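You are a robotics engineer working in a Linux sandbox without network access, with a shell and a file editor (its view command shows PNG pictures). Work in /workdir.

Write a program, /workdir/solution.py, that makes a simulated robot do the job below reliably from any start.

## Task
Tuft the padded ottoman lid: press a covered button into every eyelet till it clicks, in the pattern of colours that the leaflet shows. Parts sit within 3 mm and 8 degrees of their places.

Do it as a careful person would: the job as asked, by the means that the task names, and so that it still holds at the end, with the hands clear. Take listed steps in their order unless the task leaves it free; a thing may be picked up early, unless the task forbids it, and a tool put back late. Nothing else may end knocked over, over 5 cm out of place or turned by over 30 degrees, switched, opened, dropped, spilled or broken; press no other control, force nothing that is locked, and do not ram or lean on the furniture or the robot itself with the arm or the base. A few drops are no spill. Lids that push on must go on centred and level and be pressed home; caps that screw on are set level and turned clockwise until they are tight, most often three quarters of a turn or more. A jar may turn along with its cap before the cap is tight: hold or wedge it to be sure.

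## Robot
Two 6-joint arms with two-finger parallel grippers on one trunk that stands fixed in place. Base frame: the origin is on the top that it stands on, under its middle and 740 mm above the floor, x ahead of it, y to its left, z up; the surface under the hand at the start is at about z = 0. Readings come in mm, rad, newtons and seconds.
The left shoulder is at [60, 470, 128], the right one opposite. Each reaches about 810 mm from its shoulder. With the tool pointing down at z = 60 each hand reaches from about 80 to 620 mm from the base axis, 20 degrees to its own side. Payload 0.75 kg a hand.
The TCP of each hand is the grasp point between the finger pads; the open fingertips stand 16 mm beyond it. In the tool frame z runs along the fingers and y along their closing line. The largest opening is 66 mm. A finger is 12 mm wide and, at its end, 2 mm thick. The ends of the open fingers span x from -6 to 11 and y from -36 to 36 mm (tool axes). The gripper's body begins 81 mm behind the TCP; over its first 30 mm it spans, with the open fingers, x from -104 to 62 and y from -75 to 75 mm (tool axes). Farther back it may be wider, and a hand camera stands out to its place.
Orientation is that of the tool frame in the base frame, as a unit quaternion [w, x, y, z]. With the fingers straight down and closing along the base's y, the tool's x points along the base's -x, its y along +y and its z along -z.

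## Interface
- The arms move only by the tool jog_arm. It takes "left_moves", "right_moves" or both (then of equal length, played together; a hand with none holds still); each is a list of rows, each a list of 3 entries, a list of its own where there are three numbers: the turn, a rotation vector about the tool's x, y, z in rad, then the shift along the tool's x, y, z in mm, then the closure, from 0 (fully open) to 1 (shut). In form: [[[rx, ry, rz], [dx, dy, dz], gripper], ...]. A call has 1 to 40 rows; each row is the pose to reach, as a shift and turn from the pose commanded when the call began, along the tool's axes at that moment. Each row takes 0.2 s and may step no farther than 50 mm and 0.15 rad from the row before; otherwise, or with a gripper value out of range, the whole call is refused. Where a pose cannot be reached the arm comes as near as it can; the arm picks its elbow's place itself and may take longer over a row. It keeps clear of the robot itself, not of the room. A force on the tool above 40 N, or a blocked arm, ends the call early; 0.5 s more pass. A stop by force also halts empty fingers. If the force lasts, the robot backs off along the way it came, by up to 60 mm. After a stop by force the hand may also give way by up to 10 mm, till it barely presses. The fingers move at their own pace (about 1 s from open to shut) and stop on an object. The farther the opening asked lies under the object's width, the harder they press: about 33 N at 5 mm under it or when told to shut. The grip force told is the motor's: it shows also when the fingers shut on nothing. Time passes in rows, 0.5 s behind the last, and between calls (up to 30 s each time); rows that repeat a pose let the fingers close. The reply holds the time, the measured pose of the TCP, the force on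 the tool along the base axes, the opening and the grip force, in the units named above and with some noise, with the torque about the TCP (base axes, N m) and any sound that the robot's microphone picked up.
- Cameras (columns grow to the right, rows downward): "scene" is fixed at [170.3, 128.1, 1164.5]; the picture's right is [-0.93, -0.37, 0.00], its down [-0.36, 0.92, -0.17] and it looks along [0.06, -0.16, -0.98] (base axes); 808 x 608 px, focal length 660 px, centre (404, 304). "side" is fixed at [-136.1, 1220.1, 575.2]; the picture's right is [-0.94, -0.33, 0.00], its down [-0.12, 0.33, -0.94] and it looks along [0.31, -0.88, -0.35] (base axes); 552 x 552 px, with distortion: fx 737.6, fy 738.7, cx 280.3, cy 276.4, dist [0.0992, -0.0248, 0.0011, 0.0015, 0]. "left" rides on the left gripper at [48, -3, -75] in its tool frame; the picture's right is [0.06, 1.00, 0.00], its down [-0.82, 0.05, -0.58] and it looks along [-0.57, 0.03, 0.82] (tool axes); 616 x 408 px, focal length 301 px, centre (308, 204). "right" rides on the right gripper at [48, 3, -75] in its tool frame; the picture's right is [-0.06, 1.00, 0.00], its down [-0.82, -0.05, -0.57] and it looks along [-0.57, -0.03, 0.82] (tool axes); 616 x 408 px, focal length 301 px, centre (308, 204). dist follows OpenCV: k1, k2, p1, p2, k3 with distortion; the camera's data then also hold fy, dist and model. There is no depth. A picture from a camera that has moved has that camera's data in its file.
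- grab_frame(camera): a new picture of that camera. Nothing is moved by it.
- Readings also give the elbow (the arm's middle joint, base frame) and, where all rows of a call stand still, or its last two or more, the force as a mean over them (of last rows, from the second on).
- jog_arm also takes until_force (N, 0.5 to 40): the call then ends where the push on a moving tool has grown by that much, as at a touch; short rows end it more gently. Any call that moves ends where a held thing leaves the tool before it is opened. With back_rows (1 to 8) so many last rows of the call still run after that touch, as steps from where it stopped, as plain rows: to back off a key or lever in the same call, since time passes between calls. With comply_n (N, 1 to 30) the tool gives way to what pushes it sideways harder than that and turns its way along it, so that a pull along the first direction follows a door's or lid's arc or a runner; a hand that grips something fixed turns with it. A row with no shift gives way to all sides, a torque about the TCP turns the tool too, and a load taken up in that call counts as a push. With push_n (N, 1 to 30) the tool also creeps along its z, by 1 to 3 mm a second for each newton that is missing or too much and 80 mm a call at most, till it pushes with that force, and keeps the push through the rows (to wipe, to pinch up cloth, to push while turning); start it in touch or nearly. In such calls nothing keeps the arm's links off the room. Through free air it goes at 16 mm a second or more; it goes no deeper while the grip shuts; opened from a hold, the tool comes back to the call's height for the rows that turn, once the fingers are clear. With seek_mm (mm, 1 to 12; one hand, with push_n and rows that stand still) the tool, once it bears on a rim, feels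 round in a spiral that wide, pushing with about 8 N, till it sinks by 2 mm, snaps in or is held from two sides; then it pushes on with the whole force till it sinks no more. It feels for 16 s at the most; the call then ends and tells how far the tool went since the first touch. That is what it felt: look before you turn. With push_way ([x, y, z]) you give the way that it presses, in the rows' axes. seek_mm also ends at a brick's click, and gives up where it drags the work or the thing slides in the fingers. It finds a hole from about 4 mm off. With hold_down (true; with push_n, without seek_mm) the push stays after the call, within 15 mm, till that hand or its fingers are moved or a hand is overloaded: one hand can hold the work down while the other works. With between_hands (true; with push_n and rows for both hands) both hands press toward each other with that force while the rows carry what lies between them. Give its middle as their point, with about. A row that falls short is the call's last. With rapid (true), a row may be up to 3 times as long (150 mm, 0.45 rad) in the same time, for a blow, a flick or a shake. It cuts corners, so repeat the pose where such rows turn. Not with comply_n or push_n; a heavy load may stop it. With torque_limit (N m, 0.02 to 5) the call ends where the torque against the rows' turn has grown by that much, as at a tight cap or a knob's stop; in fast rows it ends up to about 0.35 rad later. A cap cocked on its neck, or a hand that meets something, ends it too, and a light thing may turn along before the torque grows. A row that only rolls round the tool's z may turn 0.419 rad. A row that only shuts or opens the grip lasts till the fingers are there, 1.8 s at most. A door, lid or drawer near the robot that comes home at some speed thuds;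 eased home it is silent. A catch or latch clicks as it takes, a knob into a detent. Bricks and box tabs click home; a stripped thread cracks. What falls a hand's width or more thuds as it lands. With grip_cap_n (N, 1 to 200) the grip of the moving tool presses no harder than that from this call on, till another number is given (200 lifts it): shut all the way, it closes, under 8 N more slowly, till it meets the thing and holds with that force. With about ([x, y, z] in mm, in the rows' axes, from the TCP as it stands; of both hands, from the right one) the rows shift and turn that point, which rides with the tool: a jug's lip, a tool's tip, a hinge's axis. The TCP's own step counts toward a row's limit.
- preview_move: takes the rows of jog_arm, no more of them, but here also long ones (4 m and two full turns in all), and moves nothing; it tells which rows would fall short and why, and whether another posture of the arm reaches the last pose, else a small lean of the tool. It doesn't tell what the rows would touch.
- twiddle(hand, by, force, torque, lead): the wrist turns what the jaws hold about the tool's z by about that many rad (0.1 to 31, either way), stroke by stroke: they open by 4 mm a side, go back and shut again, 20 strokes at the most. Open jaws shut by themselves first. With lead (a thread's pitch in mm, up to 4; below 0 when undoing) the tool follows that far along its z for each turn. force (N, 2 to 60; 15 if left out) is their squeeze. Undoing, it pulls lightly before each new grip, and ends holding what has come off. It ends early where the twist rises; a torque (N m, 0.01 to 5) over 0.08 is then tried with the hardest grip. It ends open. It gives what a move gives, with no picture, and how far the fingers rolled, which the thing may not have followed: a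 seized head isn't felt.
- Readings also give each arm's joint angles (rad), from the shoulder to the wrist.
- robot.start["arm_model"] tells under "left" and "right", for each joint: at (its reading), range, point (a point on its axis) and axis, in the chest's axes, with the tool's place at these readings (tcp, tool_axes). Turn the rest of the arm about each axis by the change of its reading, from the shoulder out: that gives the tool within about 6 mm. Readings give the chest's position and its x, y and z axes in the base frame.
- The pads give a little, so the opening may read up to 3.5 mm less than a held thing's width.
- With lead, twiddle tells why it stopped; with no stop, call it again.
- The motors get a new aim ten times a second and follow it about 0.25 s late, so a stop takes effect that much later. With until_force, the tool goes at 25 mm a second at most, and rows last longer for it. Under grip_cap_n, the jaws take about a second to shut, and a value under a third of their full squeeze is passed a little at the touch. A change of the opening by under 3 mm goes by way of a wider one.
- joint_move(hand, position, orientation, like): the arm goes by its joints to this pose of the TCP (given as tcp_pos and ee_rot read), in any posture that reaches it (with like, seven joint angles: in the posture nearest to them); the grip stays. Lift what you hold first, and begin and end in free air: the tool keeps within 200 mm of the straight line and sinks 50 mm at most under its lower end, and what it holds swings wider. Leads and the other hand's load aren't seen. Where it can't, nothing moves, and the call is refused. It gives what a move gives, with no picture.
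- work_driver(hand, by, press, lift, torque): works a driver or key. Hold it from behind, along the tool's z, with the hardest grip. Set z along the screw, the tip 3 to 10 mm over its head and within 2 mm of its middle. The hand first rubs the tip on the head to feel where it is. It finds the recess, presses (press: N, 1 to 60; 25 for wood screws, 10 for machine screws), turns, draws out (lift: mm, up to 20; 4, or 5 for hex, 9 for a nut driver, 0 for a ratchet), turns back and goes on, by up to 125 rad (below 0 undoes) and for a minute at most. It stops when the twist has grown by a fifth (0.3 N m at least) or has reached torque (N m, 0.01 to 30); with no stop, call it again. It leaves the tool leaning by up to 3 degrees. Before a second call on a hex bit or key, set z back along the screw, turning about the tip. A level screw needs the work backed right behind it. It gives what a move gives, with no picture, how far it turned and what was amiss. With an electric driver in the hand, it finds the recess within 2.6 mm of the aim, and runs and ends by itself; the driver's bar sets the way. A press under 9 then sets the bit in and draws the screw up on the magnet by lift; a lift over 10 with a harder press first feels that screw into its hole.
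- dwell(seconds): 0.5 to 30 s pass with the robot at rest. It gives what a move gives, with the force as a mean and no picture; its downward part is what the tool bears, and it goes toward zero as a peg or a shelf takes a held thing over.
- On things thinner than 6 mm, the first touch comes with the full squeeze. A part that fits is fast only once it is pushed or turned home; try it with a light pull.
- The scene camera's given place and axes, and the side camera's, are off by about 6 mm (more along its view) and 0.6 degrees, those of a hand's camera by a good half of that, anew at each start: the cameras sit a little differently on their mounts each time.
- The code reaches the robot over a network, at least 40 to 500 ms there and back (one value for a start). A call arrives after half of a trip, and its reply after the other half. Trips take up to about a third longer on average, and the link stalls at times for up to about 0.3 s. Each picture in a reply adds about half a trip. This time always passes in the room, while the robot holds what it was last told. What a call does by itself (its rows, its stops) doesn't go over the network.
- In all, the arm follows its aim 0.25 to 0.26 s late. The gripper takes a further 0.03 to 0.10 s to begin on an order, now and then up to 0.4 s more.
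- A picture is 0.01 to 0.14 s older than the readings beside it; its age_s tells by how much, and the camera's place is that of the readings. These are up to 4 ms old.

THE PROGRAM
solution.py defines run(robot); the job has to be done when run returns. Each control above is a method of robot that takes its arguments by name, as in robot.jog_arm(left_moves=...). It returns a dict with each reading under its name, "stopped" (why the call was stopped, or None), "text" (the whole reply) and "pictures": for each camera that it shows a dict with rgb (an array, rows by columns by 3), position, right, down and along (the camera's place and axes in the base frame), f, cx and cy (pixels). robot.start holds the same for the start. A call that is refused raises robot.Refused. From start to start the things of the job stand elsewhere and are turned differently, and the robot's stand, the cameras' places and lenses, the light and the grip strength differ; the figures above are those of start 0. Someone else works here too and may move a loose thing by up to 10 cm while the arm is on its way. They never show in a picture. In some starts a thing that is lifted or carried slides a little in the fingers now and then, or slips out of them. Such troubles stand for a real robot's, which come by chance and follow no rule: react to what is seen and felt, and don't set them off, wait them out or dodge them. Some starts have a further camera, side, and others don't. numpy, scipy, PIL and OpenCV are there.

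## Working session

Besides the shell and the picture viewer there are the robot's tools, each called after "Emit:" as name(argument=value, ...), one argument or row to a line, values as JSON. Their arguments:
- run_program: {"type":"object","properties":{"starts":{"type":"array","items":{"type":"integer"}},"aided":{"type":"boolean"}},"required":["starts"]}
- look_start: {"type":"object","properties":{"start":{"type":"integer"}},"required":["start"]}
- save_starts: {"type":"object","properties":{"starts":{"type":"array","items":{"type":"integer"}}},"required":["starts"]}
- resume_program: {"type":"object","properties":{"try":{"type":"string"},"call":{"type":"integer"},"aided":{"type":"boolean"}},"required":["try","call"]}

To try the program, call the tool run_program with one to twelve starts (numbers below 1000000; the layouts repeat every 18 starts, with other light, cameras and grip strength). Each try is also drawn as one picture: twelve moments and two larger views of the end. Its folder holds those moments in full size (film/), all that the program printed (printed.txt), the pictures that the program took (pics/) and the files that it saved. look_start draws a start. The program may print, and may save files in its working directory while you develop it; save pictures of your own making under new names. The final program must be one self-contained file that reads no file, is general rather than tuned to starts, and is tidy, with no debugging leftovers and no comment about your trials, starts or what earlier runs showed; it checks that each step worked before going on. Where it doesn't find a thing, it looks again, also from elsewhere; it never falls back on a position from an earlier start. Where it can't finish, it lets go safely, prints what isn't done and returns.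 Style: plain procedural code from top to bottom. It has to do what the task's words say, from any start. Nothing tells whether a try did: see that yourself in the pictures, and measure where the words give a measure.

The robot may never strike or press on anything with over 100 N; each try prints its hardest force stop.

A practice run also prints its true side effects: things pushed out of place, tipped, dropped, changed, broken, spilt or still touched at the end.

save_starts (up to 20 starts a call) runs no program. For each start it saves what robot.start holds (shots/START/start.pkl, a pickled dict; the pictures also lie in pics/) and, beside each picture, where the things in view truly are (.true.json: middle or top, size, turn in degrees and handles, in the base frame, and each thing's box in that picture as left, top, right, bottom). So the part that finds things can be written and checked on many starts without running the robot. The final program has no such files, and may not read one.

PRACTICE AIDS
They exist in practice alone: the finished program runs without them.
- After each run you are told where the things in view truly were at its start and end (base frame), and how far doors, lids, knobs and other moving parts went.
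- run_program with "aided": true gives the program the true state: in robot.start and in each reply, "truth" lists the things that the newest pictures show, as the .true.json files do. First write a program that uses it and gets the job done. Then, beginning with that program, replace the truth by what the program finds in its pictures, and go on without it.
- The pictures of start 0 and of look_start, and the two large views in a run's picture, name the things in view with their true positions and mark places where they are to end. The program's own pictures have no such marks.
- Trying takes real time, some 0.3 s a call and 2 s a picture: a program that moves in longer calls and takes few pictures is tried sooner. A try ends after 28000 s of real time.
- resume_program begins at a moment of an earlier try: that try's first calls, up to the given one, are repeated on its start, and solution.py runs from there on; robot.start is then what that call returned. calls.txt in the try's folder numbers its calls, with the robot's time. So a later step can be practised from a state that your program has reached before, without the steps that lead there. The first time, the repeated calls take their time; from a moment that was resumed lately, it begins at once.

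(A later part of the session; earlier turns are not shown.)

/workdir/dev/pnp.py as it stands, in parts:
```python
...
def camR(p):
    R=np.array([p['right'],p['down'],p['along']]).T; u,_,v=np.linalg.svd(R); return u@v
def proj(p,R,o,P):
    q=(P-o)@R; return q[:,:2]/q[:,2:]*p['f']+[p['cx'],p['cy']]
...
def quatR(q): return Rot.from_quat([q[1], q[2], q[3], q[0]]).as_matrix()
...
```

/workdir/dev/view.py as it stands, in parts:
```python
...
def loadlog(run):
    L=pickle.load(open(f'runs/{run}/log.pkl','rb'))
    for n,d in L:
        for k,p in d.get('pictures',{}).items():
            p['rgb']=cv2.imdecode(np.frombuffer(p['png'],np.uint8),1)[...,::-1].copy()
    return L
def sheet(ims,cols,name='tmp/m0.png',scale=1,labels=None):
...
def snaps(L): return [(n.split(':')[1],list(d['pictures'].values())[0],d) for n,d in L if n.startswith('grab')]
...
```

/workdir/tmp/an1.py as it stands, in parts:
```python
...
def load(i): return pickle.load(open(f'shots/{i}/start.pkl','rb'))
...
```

View /workdir/tmp/m0.png

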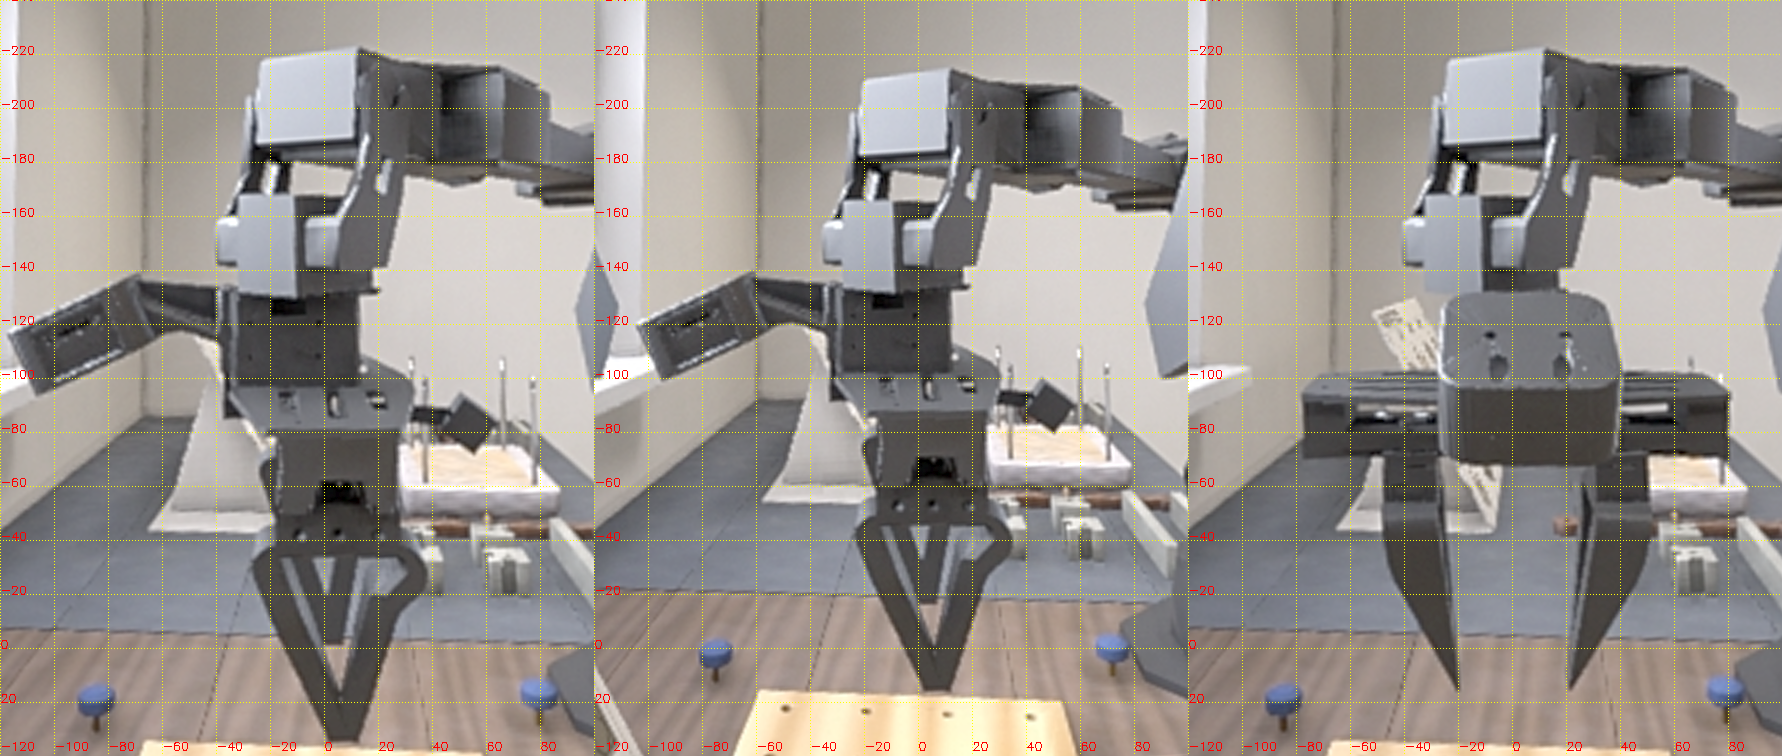

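```bash
cd /workdir; cat > tmp/an4.py <<'E'
import sys; sys.path.insert(0,'dev')
from pnp import *
ims=[]
for h in ('left','right'):
    C=[];W=[]
    for i in range(18):
        s=pickle.load(open(f'shots/{i}/start.pkl','rb')); p=s['pictures'][h]
        Rt=quatR(s[h+'_ee_rot']); C.append(Rt.T@(p['position']-np.array(s[h+'_tcp_pos']))); W.append(np.degrees(Rot.from_matrix(Rt.T@camR(p)).as_rotvec()))
        if i in (0,2,5,8,13) and h=='right':
            ims+= [p['rgb'][125:205,165:245],p['rgb'][115:195,385:465]]
    print(h,np.mean(C,0),np.std(C,0),np.mean(W,0),np.std(W,0))
    print([pickle.load(open(f'shots/{i}/start.pkl','rb'))[h+'_finger_gap'] for i in range(18)])
sheet(ims,4,scale=5)
for i in (0,5,9):
    s=pickle.load(open(f'shots/{i}/start.pkl','rb')); m=s['arm_model']['left']; P=np.array(m['point'])
    print(P[1],np.linalg.norm(P[3]-P[1]),np.linalg.norm(P[5]-P[3]),np.linalg.norm(m['tcp']-P[5]), np.arctan2(np.hypot(*(P[3]-P[1])[:2]),(P[3]-P[1])[2])-m['at'][1])
E
python3 tmp/an4.py
```

```text
left [ 47.79  -2.92 -75.72] [0.61 0.47 0.23] [-28.08 -26.4   83.61] [0.07 0.08 0.07]
[66.2, 66.0, 65.9, 66.2, 65.8, 66.1, 65.9, 66.0, 66.1, 65.9, 65.7, 66.1, 66.1, 66.1, 66.2, 65.7, 65.8, 66.1]
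right [ 48.17   2.92 -74.25] [1.15 0.68 0.49] [-26.83 -28.54  90.22] [0.09 0.08 0.08]
[66.0, 65.9, 66.2, 66.1, 66.0, 66.0, 65.8, 65.9, 65.9, 66.1, 65.9, 65.9, 66.0, 66.0, 66.1, 65.9, 66.0, 66.0]
[ 60. 470.   0.] 305.88966965231106 300.08192214793615 199.72536143414536 0.19561488473452315
[ 60. 470.   0.] 305.9392259910455 300.0071499147979 199.72253252950705 0.19591114557814784
[ 60. 470.   0.] 305.8779331694262 299.97773250693126 199.82652476585784 0.1960177843090185
```

View /workdir/tmp/m0.png

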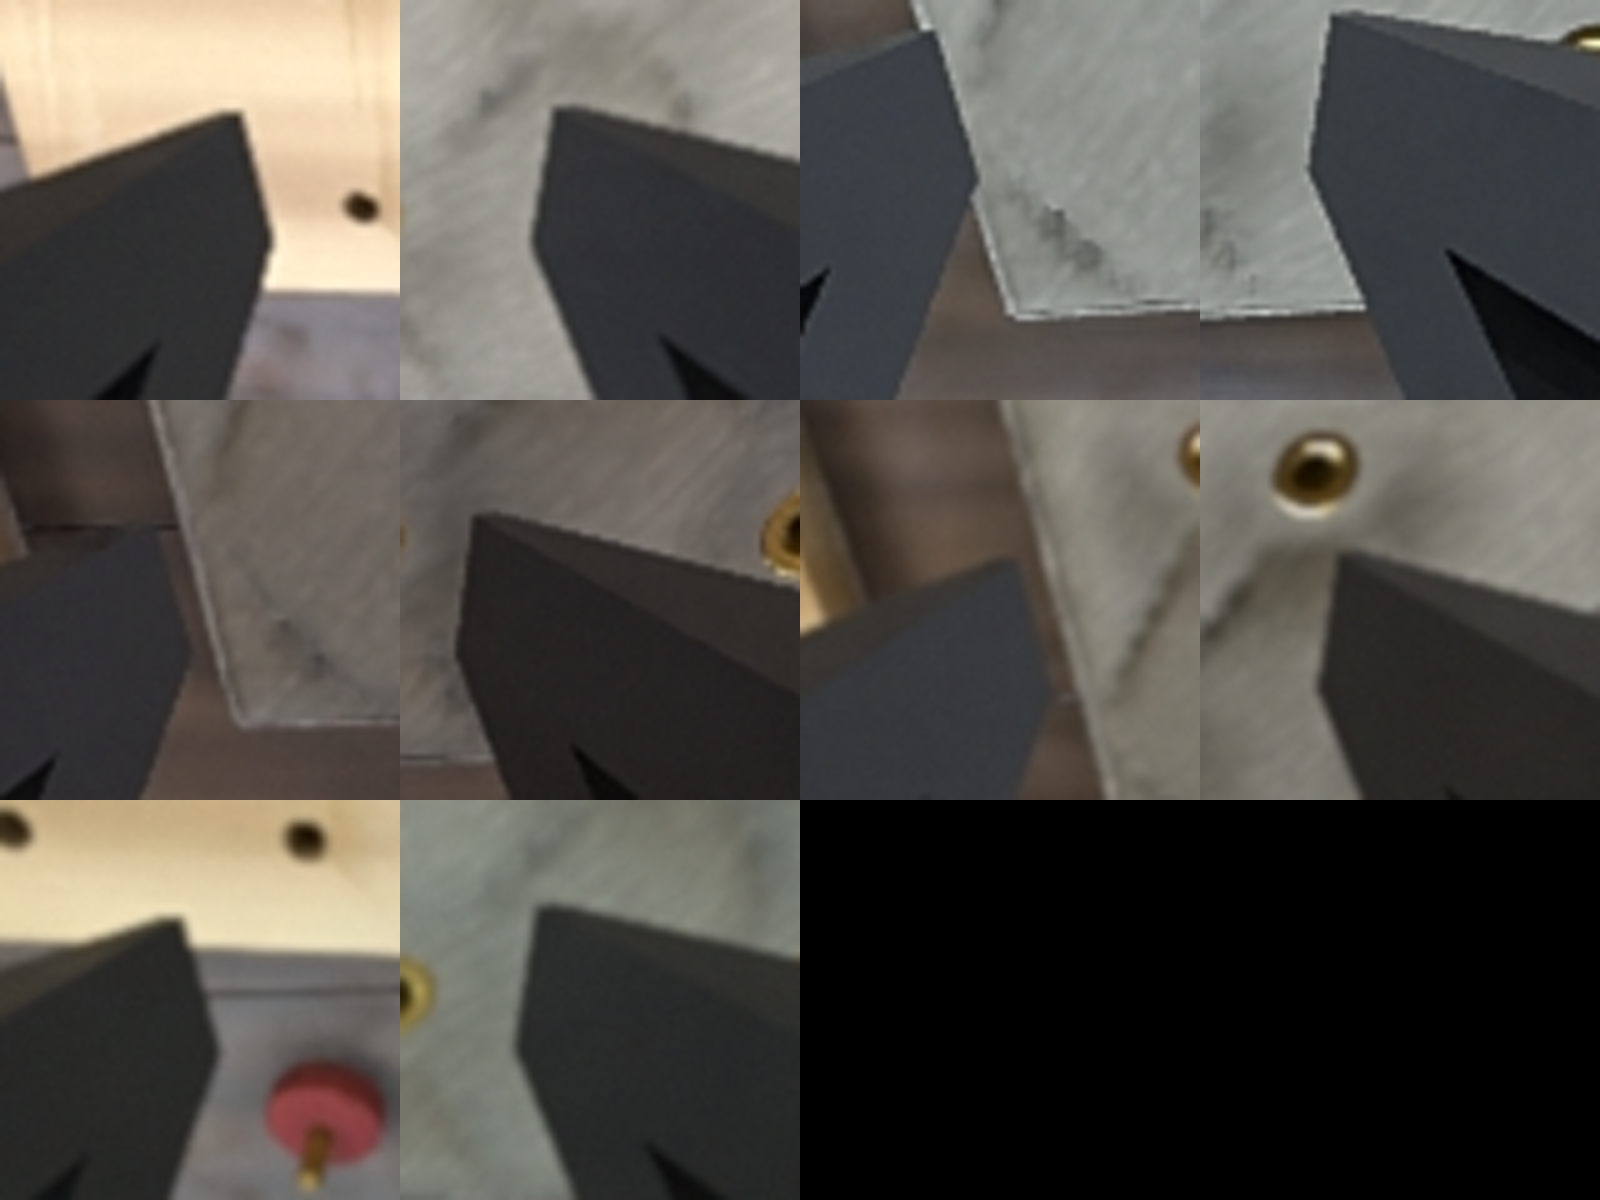

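```bash
cd /workdir; cat > tmp/an5.py <<'E'
import sys; sys.path.insert(0,'dev')
from pnp import *
def Rz(a): return Rot.from_euler('z',a).as_matrix()
def Ry(a): return Rot.from_euler('y',a).as_matrix()
def fk(h,q):
    s=-1 if h=='left' else 1
    R=Rz(s*q[0])@Ry(q[1]+q[2])@Rz(s*q[3])@Ry(q[4])@Rz(s*q[5])
    L1=305.9;ph=0.1958
    w=np.array([60,-s*470,128])+Rz(s*q[0])@[L1*np.sin(q[1]+ph)+300*np.sin(q[1]+q[2]),0,L1*np.cos(q[1]+ph)+300*np.cos(q[1]+q[2])]
    return w+199.75*R[:,2],R
IDX=[0,1,3,4,5,6]
for h in ('left','right'):
    E=[];C=[]
    for i in range(18):
        s=pickle.load(open(f'shots/{i}/start.pkl','rb')); p=s['pictures'][h]
        pp,R=fk(h,np.array(s['arm_model'][h]['at'])[IDX])
        E.append(np.r_[s[h+'_tcp_pos']-pp,np.degrees(Rot.from_matrix(quatR(s[h+'_ee_rot'])@R.T).as_rotvec())]); C.append(np.r_[R.T@(p['position']-pp),np.degrees(Rot.from_matrix(R.T@camR(p)).as_rotvec())])
    print(h,'tcp',np.mean(E,0),np.std(E,0),'cam',np.mean(C,0),np.std(C,0))
L=loadlog('006_start0')
for t,p,d in snaps(L):
    h=list(d['pictures'])[0]
    if 'cal' not in t: continue
    s=d['state']; pp,R=fk(h,np.array(s[h+'_joint angles'])[IDX]); Rt=quatR(s[h+'_ee_rot'])
    print(t,s[h+'_tcp_pos']-pp,np.degrees(Rot.from_matrix(Rt@R.T).as_rotvec()),'cam/tcp',Rt.T@(p['position']-np.array(s[h+'_tcp_pos'])),np.degrees(Rot.from_matrix(Rt.T@camR(p)).as_rotvec()),'cam/fk',R.T@(p['position']-pp),np.degrees(Rot.from_matrix(R.T@camR(p)).as_rotvec()))
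E
python3 tmp/an5.py
```

```text
left tcp [ 0.02  0.07 -0.   -0.03 -0.08  0.02] [0.1  0.12 0.11 0.04 0.04 0.03] cam [ 47.87  -2.83 -75.66 -28.11 -26.48  83.56] [0.55 0.46 0.2  0.06 0.07 0.06]
right tcp [ 0.1   0.05 -0.03  0.01 -0.06 -0.01] [0.12 0.12 0.09 0.03 0.04 0.03] cam [ 48.15   2.96 -74.17 -26.89 -28.58  90.23] [1.15 0.69 0.52 0.06 0.07 0.07]
lcal0 [0.34 0.06 0.32] [-0.1  -0.02  0.  ] cam/tcp [ 47.75  -2.52 -75.59] [-28.08 -26.41  83.58] cam/fk [ 47.44  -2.32 -75.9 ] [-28.02 -26.5   83.54]
lcal1 [0.31 0.19 0.51] [-0.   -0.03  0.04] cam/tcp [ 48.72  -2.47 -75.54] [-28.13 -26.54  83.53] cam/fk [ 48.96  -2.28 -76.05] [-28.15 -26.51  83.5 ]
lcal2 [ 0.12 -0.17  0.47] [-0.09 -0.08  0.06] cam/tcp [ 48.01  -1.96 -76.13] [-27.97 -26.48  83.62] cam/fk [ 47.77  -2.04 -76.35] [-28.11 -26.53  83.57]
lcal3 [ 0.09 -0.32  0.34] [-0.17 -0.    0.  ] cam/tcp [ 47.66  -2.14 -75.9 ] [-28.05 -26.38  83.71] cam/fk [ 47.39  -2.24 -75.95] [-28.06 -26.53  83.59]
lcal4 [-0.29  0.02 -0.6 ] [0.04 0.06 0.03] cam/tcp [ 48.51  -2.79 -76.16] [-28.   -26.56  83.6 ] cam/fk [ 48.67  -3.05 -75.63] [-27.94 -26.55  83.55]
lcal5 [-0.48  0.3   0.14] [-0.    0.09  0.06] cam/tcp [ 47.9   -2.53 -76.07] [-28.08 -26.4   83.67] cam/fk [ 48.15  -2.15 -76.17] [-28.04 -26.31  83.63]
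lcal6 [-0.3  -0.63 -0.37] [ 0.01  0.05 -0.01] cam/tcp [ 47.63  -1.96 -75.73] [-28.05 -26.46  83.55] cam/fk [ 47.67  -2.64 -75.41] [-28.   -26.44  83.55]
lcal7 [ 0.02  0.07 -0.17] [0.18 0.05 0.06] cam/tcp [ 46.94  -3.32 -75.83] [-28.06 -26.39  83.68] cam/fk [ 47.12  -3.42 -75.51] [-28.22 -26.5   83.59]
rcal0 [-0.06 -0.31  0.1 ] [-0.05 -0.02 -0.05] cam/tcp [ 47.89   1.84 -74.59] [-26.84 -28.4   90.27] cam/fk [ 47.97   1.64 -74.66] [-26.8  -28.47  90.31]
rcal1 [-0.36  0.67 -0.18] [ 0.05  0.03 -0.01] cam/tcp [ 48.87   3.45 -74.36] [-26.96 -28.44  90.19] cam/fk [ 48.22   3.68 -74.14] [-27.01 -28.47  90.2 ]
rcal2 [ 0.54 -0.06  0.37] [ 0.12 -0.1  -0.19] cam/tcp [ 49.35   2.53 -74.77] [-26.92 -28.31  90.26] cam/fk [ 49.18   2.32 -74.86] [-26.93 -28.56  90.35]
rcal3 [ 0.36 -0.67 -0.24] [ 0.01  0.11 -0.19] cam/tcp [ 49.17   2.59 -74.71] [-26.85 -28.52  90.18] cam/fk [ 49.32   2.08 -74.65] [-26.72 -28.55  90.37]
rcal4 [-0.17  0.36  0.6 ] [0.16 0.01 0.01] cam/tcp [ 49.12   3.48 -74.68] [-26.81 -28.5   90.3 ] cam/fk [ 48.79   3.64 -75.  ] [-26.95 -28.61  90.28]
rcal5 [-0.16  0.01  0.1 ] [-0.1  -0.    0.09] cam/tcp [ 47.9    1.89 -74.15] [-26.83 -28.45  90.36] cam/fk [ 48.13   1.94 -74.17] [-26.79 -28.54  90.26]
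rcal6 [ 0.18  0.07 -0.44] [-0.03  0.01 -0.08] cam/tcp [ 49.12   1.82 -74.58] [-26.88 -28.44  90.22] cam/fk [ 49.09   1.92 -74.12] [-26.82 -28.48  90.27]
rcal7 [-0.01  0.56 -0.26] [-0.04 -0.08  0.11] cam/tcp [ 46.94   2.64 -74.3 ] [-26.8  -28.63  90.23] cam/fk [ 47.53   2.33 -74.02] [-26.91 -28.55  90.14]
```

```bash
cd /workdir; cat > tmp/an6.py <<'E'
import sys; sys.path.insert(0,'dev')
from pnp import *
ims=[];lab=[]
for i in (1,2,3,10,11,13,14,16,17):
    s=pickle.load(open(f'shots/{i}/start.pkl','rb')); p=s['pictures']['scene']
    k=2.6
    x,y=np.meshgrid(np.arange(800,-150,-k),np.arange(800,-800,-k),indexing='ij')
    P=np.stack([x,y,0*x],-1)
    uv=proj(p,camR(p),p['position'],P.reshape(-1,3)).reshape(*x.shape,2).astype(np.float32)
    im=cv2.remap(p['rgb'],uv[...,0],uv[...,1],cv2.INTER_LINEAR)
    for v in range(0,800,100):
        r=int((800-v)/k); im[r,::4]=(255,255,0); cv2.putText(im,str(v),(0,r),0,0.35,(255,0,0))
    for v in range(-700,800,100):
        c=int((800-v)/k); im[::4,c]=(255,255,0); cv2.putText(im,str(v),(c,360),0,0.35,(255,0,0))
    ims.append(im);lab.append(i)
sheet(ims,3,labels=lab)
E
python3 tmp/an6.py
```

```text
(no output)
```

View /workdir/tmp/m0.png

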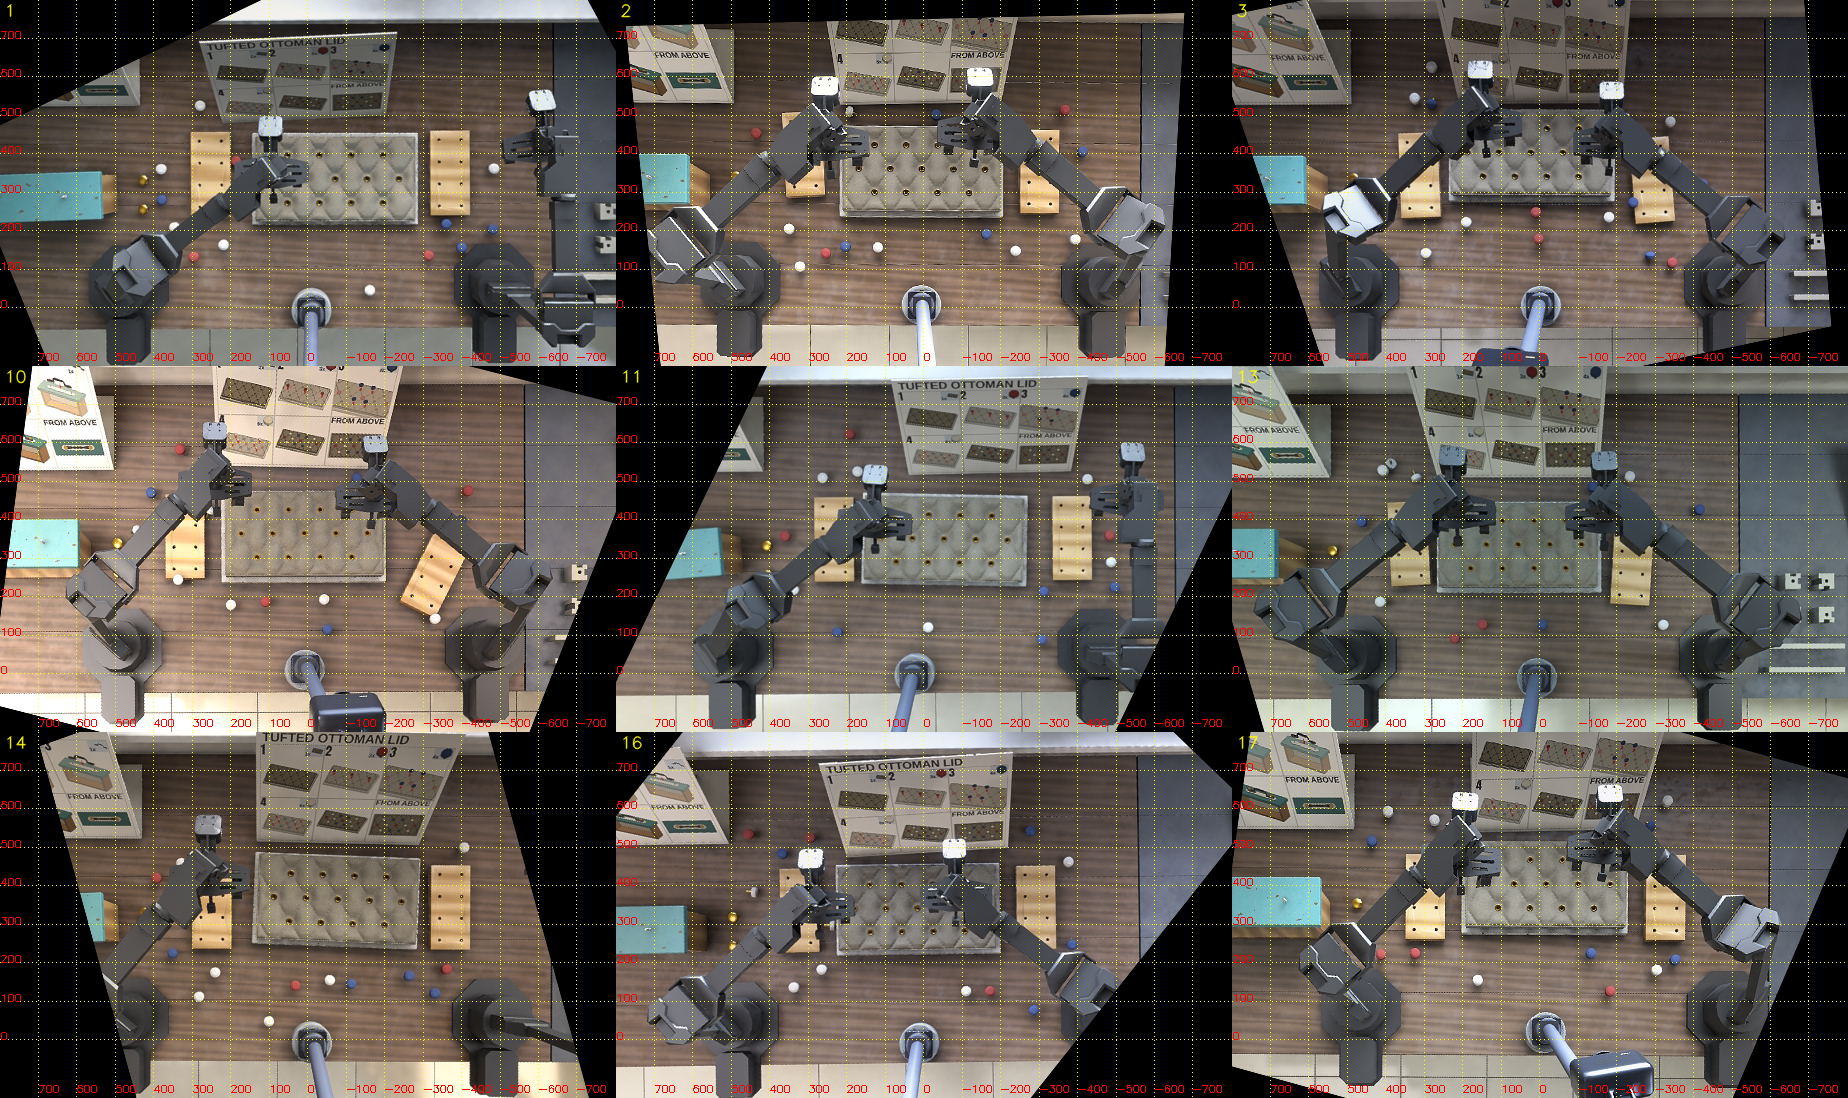

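```bash
cd /workdir; ls; ls dev runs; cat dev/explib.py; cat dev/view.py
```

```text
dev
pics
runs
shots
solution.py
start0
tmp
dev:
calib.py
e1.py
explib.py
pnp.py
view.py

runs:
002_start0
003_start0
004_start1
005_start0
006_start0
import numpy as np, pickle, time, cv2
from scipy.spatial.transform import Rotation as Rot
np.set_printoptions(precision=2, suppress=True, linewidth=160)
S = {}
LOG = []
def quatR(q): return Rot.from_quat([q[1], q[2], q[3], q[0]]).as_matrix()
def rv(v): return Rot.from_rotvec(v).as_matrix()
DOWN = np.diag([-1.0, 1.0, -1.0])
def down(yaw=0, tilt=0):
    # yaw about base z; tilt>0: fingers point forward (camera side low)
    return rv([0, 0, np.radians(yaw)]) @ rv([0, -np.radians(tilt), 0]) @ DOWN
def init(robot):
    S['robot'] = robot; S['last'] = robot.start
    S['cmd'] = {h: [np.array(robot.start[h + '_tcp_pos'], float), quatR(robot.start[h + '_ee_rot']), max(0, 1-robot.start[h+'_finger_gap']/66)] for h in ('left', 'right')}
    LOG.append(('start', robot.start))
def call(name, tag='', **kw):
    t = time.time()
    r = getattr(S['robot'], name)(**kw)
    dt = time.time() - t
    if 'left_tcp_pos' in r: S['last'] = r
    d = {k: v for k, v in r.items()}
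    d['cmd'] = {h: [np.copy(x) for x in S['cmd'][h]] for h in S['cmd']}
    d['dt'] = dt
    LOG.append((name + ':' + tag, d))
    return r
def pose(h):
    r = S['last']; return np.array(r[h + '_tcp_pos'], float), quatR(r[h + '_ee_rot'])
def go(h, p=None, R=None, g=None, step=30, hold=0, tag='', verbose=True, **kw):
    p0, R0, g0 = S['cmd'][h]
    p = p0 if p is None else np.array(p, float); R = R0 if R is None else R; g = g0 if g is None else g
    d = R0.T @ (p - p0); w = Rot.from_matrix(R0.T @ R).as_rotvec()
    n = int(max(1, np.ceil(np.linalg.norm(d) / step), np.ceil(np.linalg.norm(w) / 0.12)))
    n = min(n, 40 - hold)
    rows = [[list(map(float, w * k / n)), list(map(float, d * k / n)), float(g)] for k in range(1, n + 1)]
    rows += [rows[-1]] * hold
    S['cmd'][h] = [p, R, g]
    r = call('jog_arm', tag, **{h + '_moves': rows}, **kw)
    pm, Rm = pose(h)
    if verbose:
        print(f"{tag} {h} t={r['time_s']} cmd={p} err={pm - p} rerr={np.degrees(Rot.from_matrix(Rm @ R.T).as_rotvec())} F={r[h + '_wrist_force']} gap={r[h + '_finger_gap']} gf={r[h + '_gripper_force']} stop={r['stopped']} dt={LOG[-1][1]['dt']:.1f}")
        extra = [l for l in r['text'].split('\n') if not l.startswith(('left_', 'right_', 'time_s', 'chest', 'left joints', 'right joints'))]
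        if extra: print('   ', extra)
    return r
def snap(cam, tag=''):
    r = call('grab_frame', tag, camera=cam)
    LOG[-1][1]['state'] = {k: v for k, v in S['last'].items() if k not in ('pictures', 'truth')}
    return r
def near(r, p, name='covered button'):
    T = [t for t in r.get('truth', []) if t['name'] == name]
    if not T: return None
    return min(T, key=lambda t: np.linalg.norm(np.array(t['centre']) - p))
def save():
    out = []
    for n, d in LOG:
        d = dict(d); pics = {}
        for k, p in (d.get('pictures') or {}).items():
            p = dict(p); p['png'] = cv2.imencode('.png', np.asarray(p.pop('rgb'))[..., ::-1])[1].tobytes(); pics[k] = p
        d['pictures'] = pics; out.append((n, d))
    pickle.dump(out, open('log.pkl', 'wb'))
IDX = [0, 1, 3, 4, 5, 6]
def arm(h):
    m = S['robot'].start['arm_model'][h] if 'robot' in S else S['model'][h]
    off = np.array([0, 0, 128.0])
    u, _, v = np.linalg.svd(np.array(m['tool_axes']).T)
    return dict(at=np.array(m['at'])[IDX], pt=np.array(m['point'])[IDX] + off, ax=np.array([np.array(a) / np.linalg.norm(a) for a in np.array(m['axis'])[IDX]]), tcp=np.array(m['tcp']) + off, R=u @ v, rng=np.array(m['range'])[IDX])
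def fk(A, q, jac=False):
    R = np.eye(3); t = np.zeros(3); ax = []; pt = []
    for k in range(6):
        ax.append(R @ A['ax'][k]); pt.append(R @ A['pt'][k] + t)
        Rk = rv(A['ax'][k] * (q[k] - A['at'][k]))
        t = t + R @ (A['pt'][k] - Rk @ A['pt'][k]); R = R @ Rk
    p = R @ A['tcp'] + t
    if jac:
        ax = np.array(ax); return p, R @ A['R'], np.vstack([np.cross(ax, p - np.array(pt)).T, ax.T])
    return p, R @ A['R']
def ik(A, p, R, q):
    q = np.array(q, float)
    for _ in range(40):
        p0, R0, J = fk(A, q, True)
        e = np.r_[p - p0, 200 * Rot.from_matrix(R @ R0.T).as_rotvec()]
        if np.linalg.norm(e) < 0.005: break
        J[3:] *= 200
        d = np.linalg.solve(J.T @ J + 4 * np.eye(6), J.T @ e)
        q += d / max(1, np.abs(d).max() / 0.3)
    return q
def joints(h): return np.array(S['last'][h + '_joint angles'])[IDX]
def jrows(h, qs, g=None, tag='', **kw):
    A = arm(h); p0, R0, g0 = S['cmd'][h]; g = g0 if g is None else g
    rows = []
    for q in qs:
        p, R = fk(A, q)
        rows.append([list(map(float, Rot.from_matrix(R0.T @ R).as_rotvec())), list(map(float, R0.T @ (p - p0))), float(g)])
    S['cmd'][h] = [p, R, g]
    return call('jog_arm', tag, **{h + '_moves': rows}, **kw)
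def Rquat(R):
    x, y, z, w = Rot.from_matrix(R).as_quat(); return [float(w), float(x), float(y), float(z)]
def jmove(h, p, R, **kw):
    S['cmd'][h][0] = np.array(p, float); S['cmd'][h][1] = R
    return call('joint_move', hand=h, position=[float(x) for x in p], orientation=Rquat(R), **kw)
def grav(A, q):
    pp, R, J = fk(A, q, True); w = pp - R[:, 2] * 130
    return np.array([(J[2, k] + np.cross(J[3:, k], w - pp)[2]) for k in range(6)]) / 400
CAL = {'left': (np.radians([-1.08, -0.79, 1.18, 3.52, -0.79, -1.14]), np.radians([0., -0.39, 1.04, -1.07, 1.1, 0.]))}
def qmeas(h):
    A = arm(h); return joints(h)
def tpose(h):
    A = arm(h); q = ik(A, *pose(h), joints(h)); dq, fl = CAL[h]
    return fk(A, q + dq + fl * grav(A, q))
def qfor(h, p, R):
    A = arm(h); dq, fl = CAL[h]
    qt = ik(A, np.array(p, float), R, joints(h)); return qt - dq - fl * grav(A, qt)
def extra(r): return [l for l in r['text'].split('\n') if not l.startswith(('left_', 'right_', 'time_s', 'chest', 'left joints', 'right joints'))]
def report(h, tag, p=None):
    r = S['last']; pt, Rt = tpose(h)
    print(f"{tag} t={r['time_s']} tcp={pt} err={'' if p is None else pt - p} F={r[h + '_wrist_force']} gap={r[h + '_finger_gap']} gf={r[h + '_gripper_force']} stop={r['stopped']}", extra(r))
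def tgo(h, p, R, g=None, tag='', iters=0, step=25, **kw):
    A = arm(h); p = np.array(p, float)
    qs = qfor(h, p, R)
    qc0 = ik(A, S['cmd'][h][0], S['cmd'][h][1], joints(h)); q = joints(h)
    gr = grav(A, qs)
    s = np.clip((qs - q) / 0.01, -1, 1)
    bias = -np.array([0, 0.0145, 0.012, 0, 0.005, 0]) * gr * np.array([1, -1, -1, 1, -1, 1])
    fr = np.array([0.002, 0.012 * abs(gr[1]), 0.006, 0.003, 0.004, 0.003])
    qc = qs + bias + fr * s
    n = int(max(2, np.linalg.norm(fk(A, qc)[0] - fk(A, qc0)[0]) / step + 1, np.abs(qc - qc0).max() / 0.08 + 1))
    jrows(h, [qc0 + (qc - qc0) * k / n for k in range(1, n + 1)], g, tag, **kw)
    report(h, tag, p)
    for i in range(iters):
        if np.linalg.norm(tpose(h)[0] - p) < 1: break
        q = ik(A, *pose(h), joints(h)); s2 = np.clip((qs - q) / 0.003, -1, 1)
        qc2 = qs + bias + fr * s2
        jrows(h, [(qc + qc2) / 2, qc2], g, tag); qc = qc2
        report(h, tag + '+', p)
def grip(h, g, n=1, **kw):
    S['cmd'][h][2] = g
    call('jog_arm', 'grip', **{h + '_moves': [[[0, 0, 0], [0, 0, 0], g]] * n}, **kw); report(h, 'grip')
def tb(r, p):
    t = near(r, p); print('    truth', t and (t['centre'], t['tilt'], t['yaw'], t['foot_top_z']))
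import pickle, cv2, numpy as np, sys
def loadlog(run):
    L=pickle.load(open(f'runs/{run}/log.pkl','rb'))
    for n,d in L:
        for k,p in d.get('pictures',{}).items():
            p['rgb']=cv2.imdecode(np.frombuffer(p['png'],np.uint8),1)[...,::-1].copy()
    return L
def sheet(ims,cols,name='tmp/m0.png',scale=1,labels=None):
    out=[]
    h=max(i.shape[0] for i in ims); w=max(i.shape[1] for i in ims)
    for k,im in enumerate(ims):
        c=np.zeros((h,w,3),np.uint8); c[:im.shape[0],:im.shape[1]]=im[...,::-1] if im.ndim==3 else im[...,None]
        if scale!=1: c=cv2.resize(c,None,fx=scale,fy=scale,interpolation=cv2.INTER_CUBIC if scale>1 else cv2.INTER_AREA)
        if labels: cv2.putText(c,str(labels[k]),(4,16),0,0.55,(0,255,255),1,cv2.LINE_AA)
        out.append(c)
    while len(out)%cols: out.append(np.zeros_like(out[0]))
    cv2.imwrite(name,np.vstack([np.hstack(out[i:i+cols]) for i in range(0,len(out),cols)]))
def snaps(L): return [(n.split(':')[1],list(d['pictures'].values())[0],d) for n,d in L if n.startswith('grab')]
if __name__=='__main__':
    L=loadlog(sys.argv[1]); s=snaps(L)
    if len(sys.argv)>2: s=[x for x in s if x[0] in sys.argv[2].split(',')]
    sheet([x[1]['rgb'] for x in s],3 if len(s)>4 else 2,labels=[x[0] for x in s])
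```

```bash
cd /workdir; cat dev/pnp.py; cat dev/calib.py
```

```text
import sys; sys.path.insert(0,'dev')
from view import *
from scipy.spatial.transform import Rotation as Rot
from scipy.optimize import least_squares
np.set_printoptions(precision=2, suppress=True, linewidth=160)
EY=np.array([[x,y,0] for x,ys in ((-60,(-120,-40,40,120)),(0,(-160,-80,0,80,160)),(60,(-120,-40,40,120))) for y in ys],float)
def camR(p):
    R=np.array([p['right'],p['down'],p['along']]).T; u,_,v=np.linalg.svd(R); return u@v
def proj(p,R,o,P):
    q=(P-o)@R; return q[:,:2]/q[:,2:]*p['f']+[p['cx'],p['cy']]
def rings(im):
    f=cv2.GaussianBlur(im.astype(np.float32),(0,0),0.7)
    g=((f[...,0]+f[...,1])/2-f[...,2])/(f.max(2)+15)
    m=(g>0.3).astype(np.uint8)
    out=[]
    for c in cv2.findContours(m,cv2.RETR_EXTERNAL,cv2.CHAIN_APPROX_NONE)[0]:
        if len(c)<20: continue
        e=cv2.fitEllipse(c); A=np.pi*e[1][0]*e[1][1]/4
        if abs(cv2.contourArea(c)/A-1)>0.04 or e[1][1]>70: continue
        x,y,w,h=cv2.boundingRect(c)
        if x==0 or y==0 or x+w==im.shape[1] or y+h==im.shape[0]: continue
        out.append((e[0][0],e[0][1],e[1][0],e[1][1]))
    return np.array(out).reshape(-1,4)
def solve(p,lidc,lidyaw,z=50):
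    R=camR(p); o=np.array(p['position']); P=EY@Rot.from_euler('z',lidyaw+90,degrees=True).as_matrix().T+[lidc[0],lidc[1],z]
    D=rings(p['rgb']); uv=proj(p,R,o,P)
    if len(D)<3: return None
    best=None
    for i in range(13):
        for d in D:
            s=d[:2]-uv[i]
            if np.linalg.norm(s)>45: continue
            dd=np.linalg.norm(uv[:,None]+s-D[None,:,:2],axis=2)
            sc=np.minimum(dd.min(0),20).sum()
            if best is None or sc<best[0]: best=(sc,dd)
    if best is None: return None
    dd=best[1]; j=np.nonzero(dd.min(0)<20)[0]; i=dd.argmin(0)[j]
    if len(j)<4: return None
    def res(x): return (proj(p,Rot.from_rotvec(x[:3]).as_matrix()@R,o+x[3:],P[i])-D[j,:2]).ravel()
    r=least_squares(res,np.zeros(6),loss='soft_l1',f_scale=0.5)
    R2=Rot.from_rotvec(r.x[:3]).as_matrix()@R; o2=o+r.x[3:]
    dia=D[j,3]*((P[i]-o2)@R2)[:,2]/p['f']
    return R2,o2,len(j),np.sqrt(np.mean(r.fun**2)),r.x,P[i],D[j],dia
def quatR(q): return Rot.from_quat([q[1], q[2], q[3], q[0]]).as_matrix()
if __name__=='__main__':
    L=loadlog(sys.argv[1])
    lid=[t for t in L[0][1]['truth'] if 'lid' in t['name']][0]
    for t,p,d in snaps(L):
        h=list(d['pictures'])[0]
        if h not in('left','right'): continue
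        r=solve(p,lid['centre'],lid['yaw'])
        if r is None: continue
        st=d['state']; Rt=quatR(st[h+'_ee_rot']); pt=np.array(st[h+'_tcp_pos'])
        c=Rt.T@(np.array(p['position'])-pt)
        dR=Rot.from_rotvec(r[4][:3]).as_matrix()
        tcp=r[1]-dR@Rt@c
        print(t,r[2],'rms %.2f'%r[3],'rot base',np.degrees(r[4][:3]),'tool',np.degrees(Rt.T@r[4][:3]),'dtcp',tcp-pt,'tool',Rt.T@(tcp-pt),'c',c,'dia %.1f'%np.median(r[7]), np.array(st[h+'_joint angles']))
import sys; sys.path.insert(0,'dev')
from pnp import *
import explib as X
def data(run):
    L=loadlog(run); X.S['model']=L[0][1]['arm_model']
    lid=[t for t in L[0][1]['truth'] if 'lid' in t['name']][0]
    out=[]
    for t,p,d in snaps(L):
        h=list(d['pictures'])[0]
        if h not in('left','right'): continue
        r=solve(p,lid['centre'],lid['yaw'])
        if r is None or r[2]<5: continue
        out.append((h,t,p,d,r))
    return L,lid,out
if __name__=='__main__':
  L,lid,out=data(sys.argv[1])
  for hand in ('left','right'):
    O=[o for o in out if o[0]==hand]
    if not O: continue
    A=X.arm(hand); p=L[0][1]['pictures'][hand]; st=L[0][1]
    Rt=quatR(st[hand+'_ee_rot']); c=Rt.T@(p['position']-np.array(st[hand+'_tcp_pos'])); Rc=Rt.T@camR(p)
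    print(c,Rc)
    Q=[]
    for h,t,p,d,r in O:
        R=camR(p)@Rc.T; q0=np.array(d['state'][h+'_joint angles'])[X.IDX]
        q=X.ik(A,p['position']-R@c,R,q0); Q.append(q)
    def grav(q):
        pp,R,J=X.fk(A,q,True); w=pp-R[:,2]*130
        # torque levers of a mass near the wrist
        return np.array([(J[2,k]+np.cross(J[3:,k],w-pp)[2]) for k in range(6)])/400
    def res(x):
        e=[]
        for q,(h,t,p,d,r) in zip(Q,O):
            pp,R=X.fk(A,q+x[:6]+x[16:22]*grav(q))
            o=pp+R@(c+x[6:9]); Rm=R@X.rv(x[9:12])@Rc
            P=(r[5]-[lid['centre'][0],lid['centre'][1],50])@X.rv([0,0,x[15]]).T+[lid['centre'][0],lid['centre'][1],50]+x[12:15]
            e.append((proj(p,Rm,o,P)-r[6][:,:2]).ravel())
        return np.r_[np.concatenate(e),x[:6]/0.03,x[6:9]/3,x[9:12]/0.006,x[12:14]/0.5,x[14]/10,x[15]/0.005,x[16:22]/0.02]
    r=least_squares(res,np.zeros(22),x_scale=np.r_[[.01]*6,[1]*3,[.01]*3,[1]*3,.01,[.01]*6])
    print('rms',np.sqrt(np.mean(r.fun[:-22]**2)),'dq',np.degrees(r.x[:6]),'cam',r.x[6:9],np.degrees(r.x[9:12]),'lid',r.x[12:15],np.degrees(r.x[15]),'flex',np.degrees(r.x[16:22]))
    x=r.x
    for q,(h,t,p,d,rr) in zip(Q,O):
        pp,R=X.fk(A,q+x[:6]+x[16:22]*grav(q)); o=pp+R@(c+x[6:9]); Rm=R@X.rv(x[9:12])@Rc
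        lc=np.array([*lid['centre'][:2],50]); Rz=X.rv([0,0,x[15]])
        o2=Rz@(rr[1]-lc)+lc+x[12:15]; R2=Rz@rr[0]
        dR=R2@Rm.T
        print(t,'dtcp',o2+dR@(pp-o)-pp,'drot',np.degrees(Rot.from_matrix(dR).as_rotvec()), 'q',q)
```

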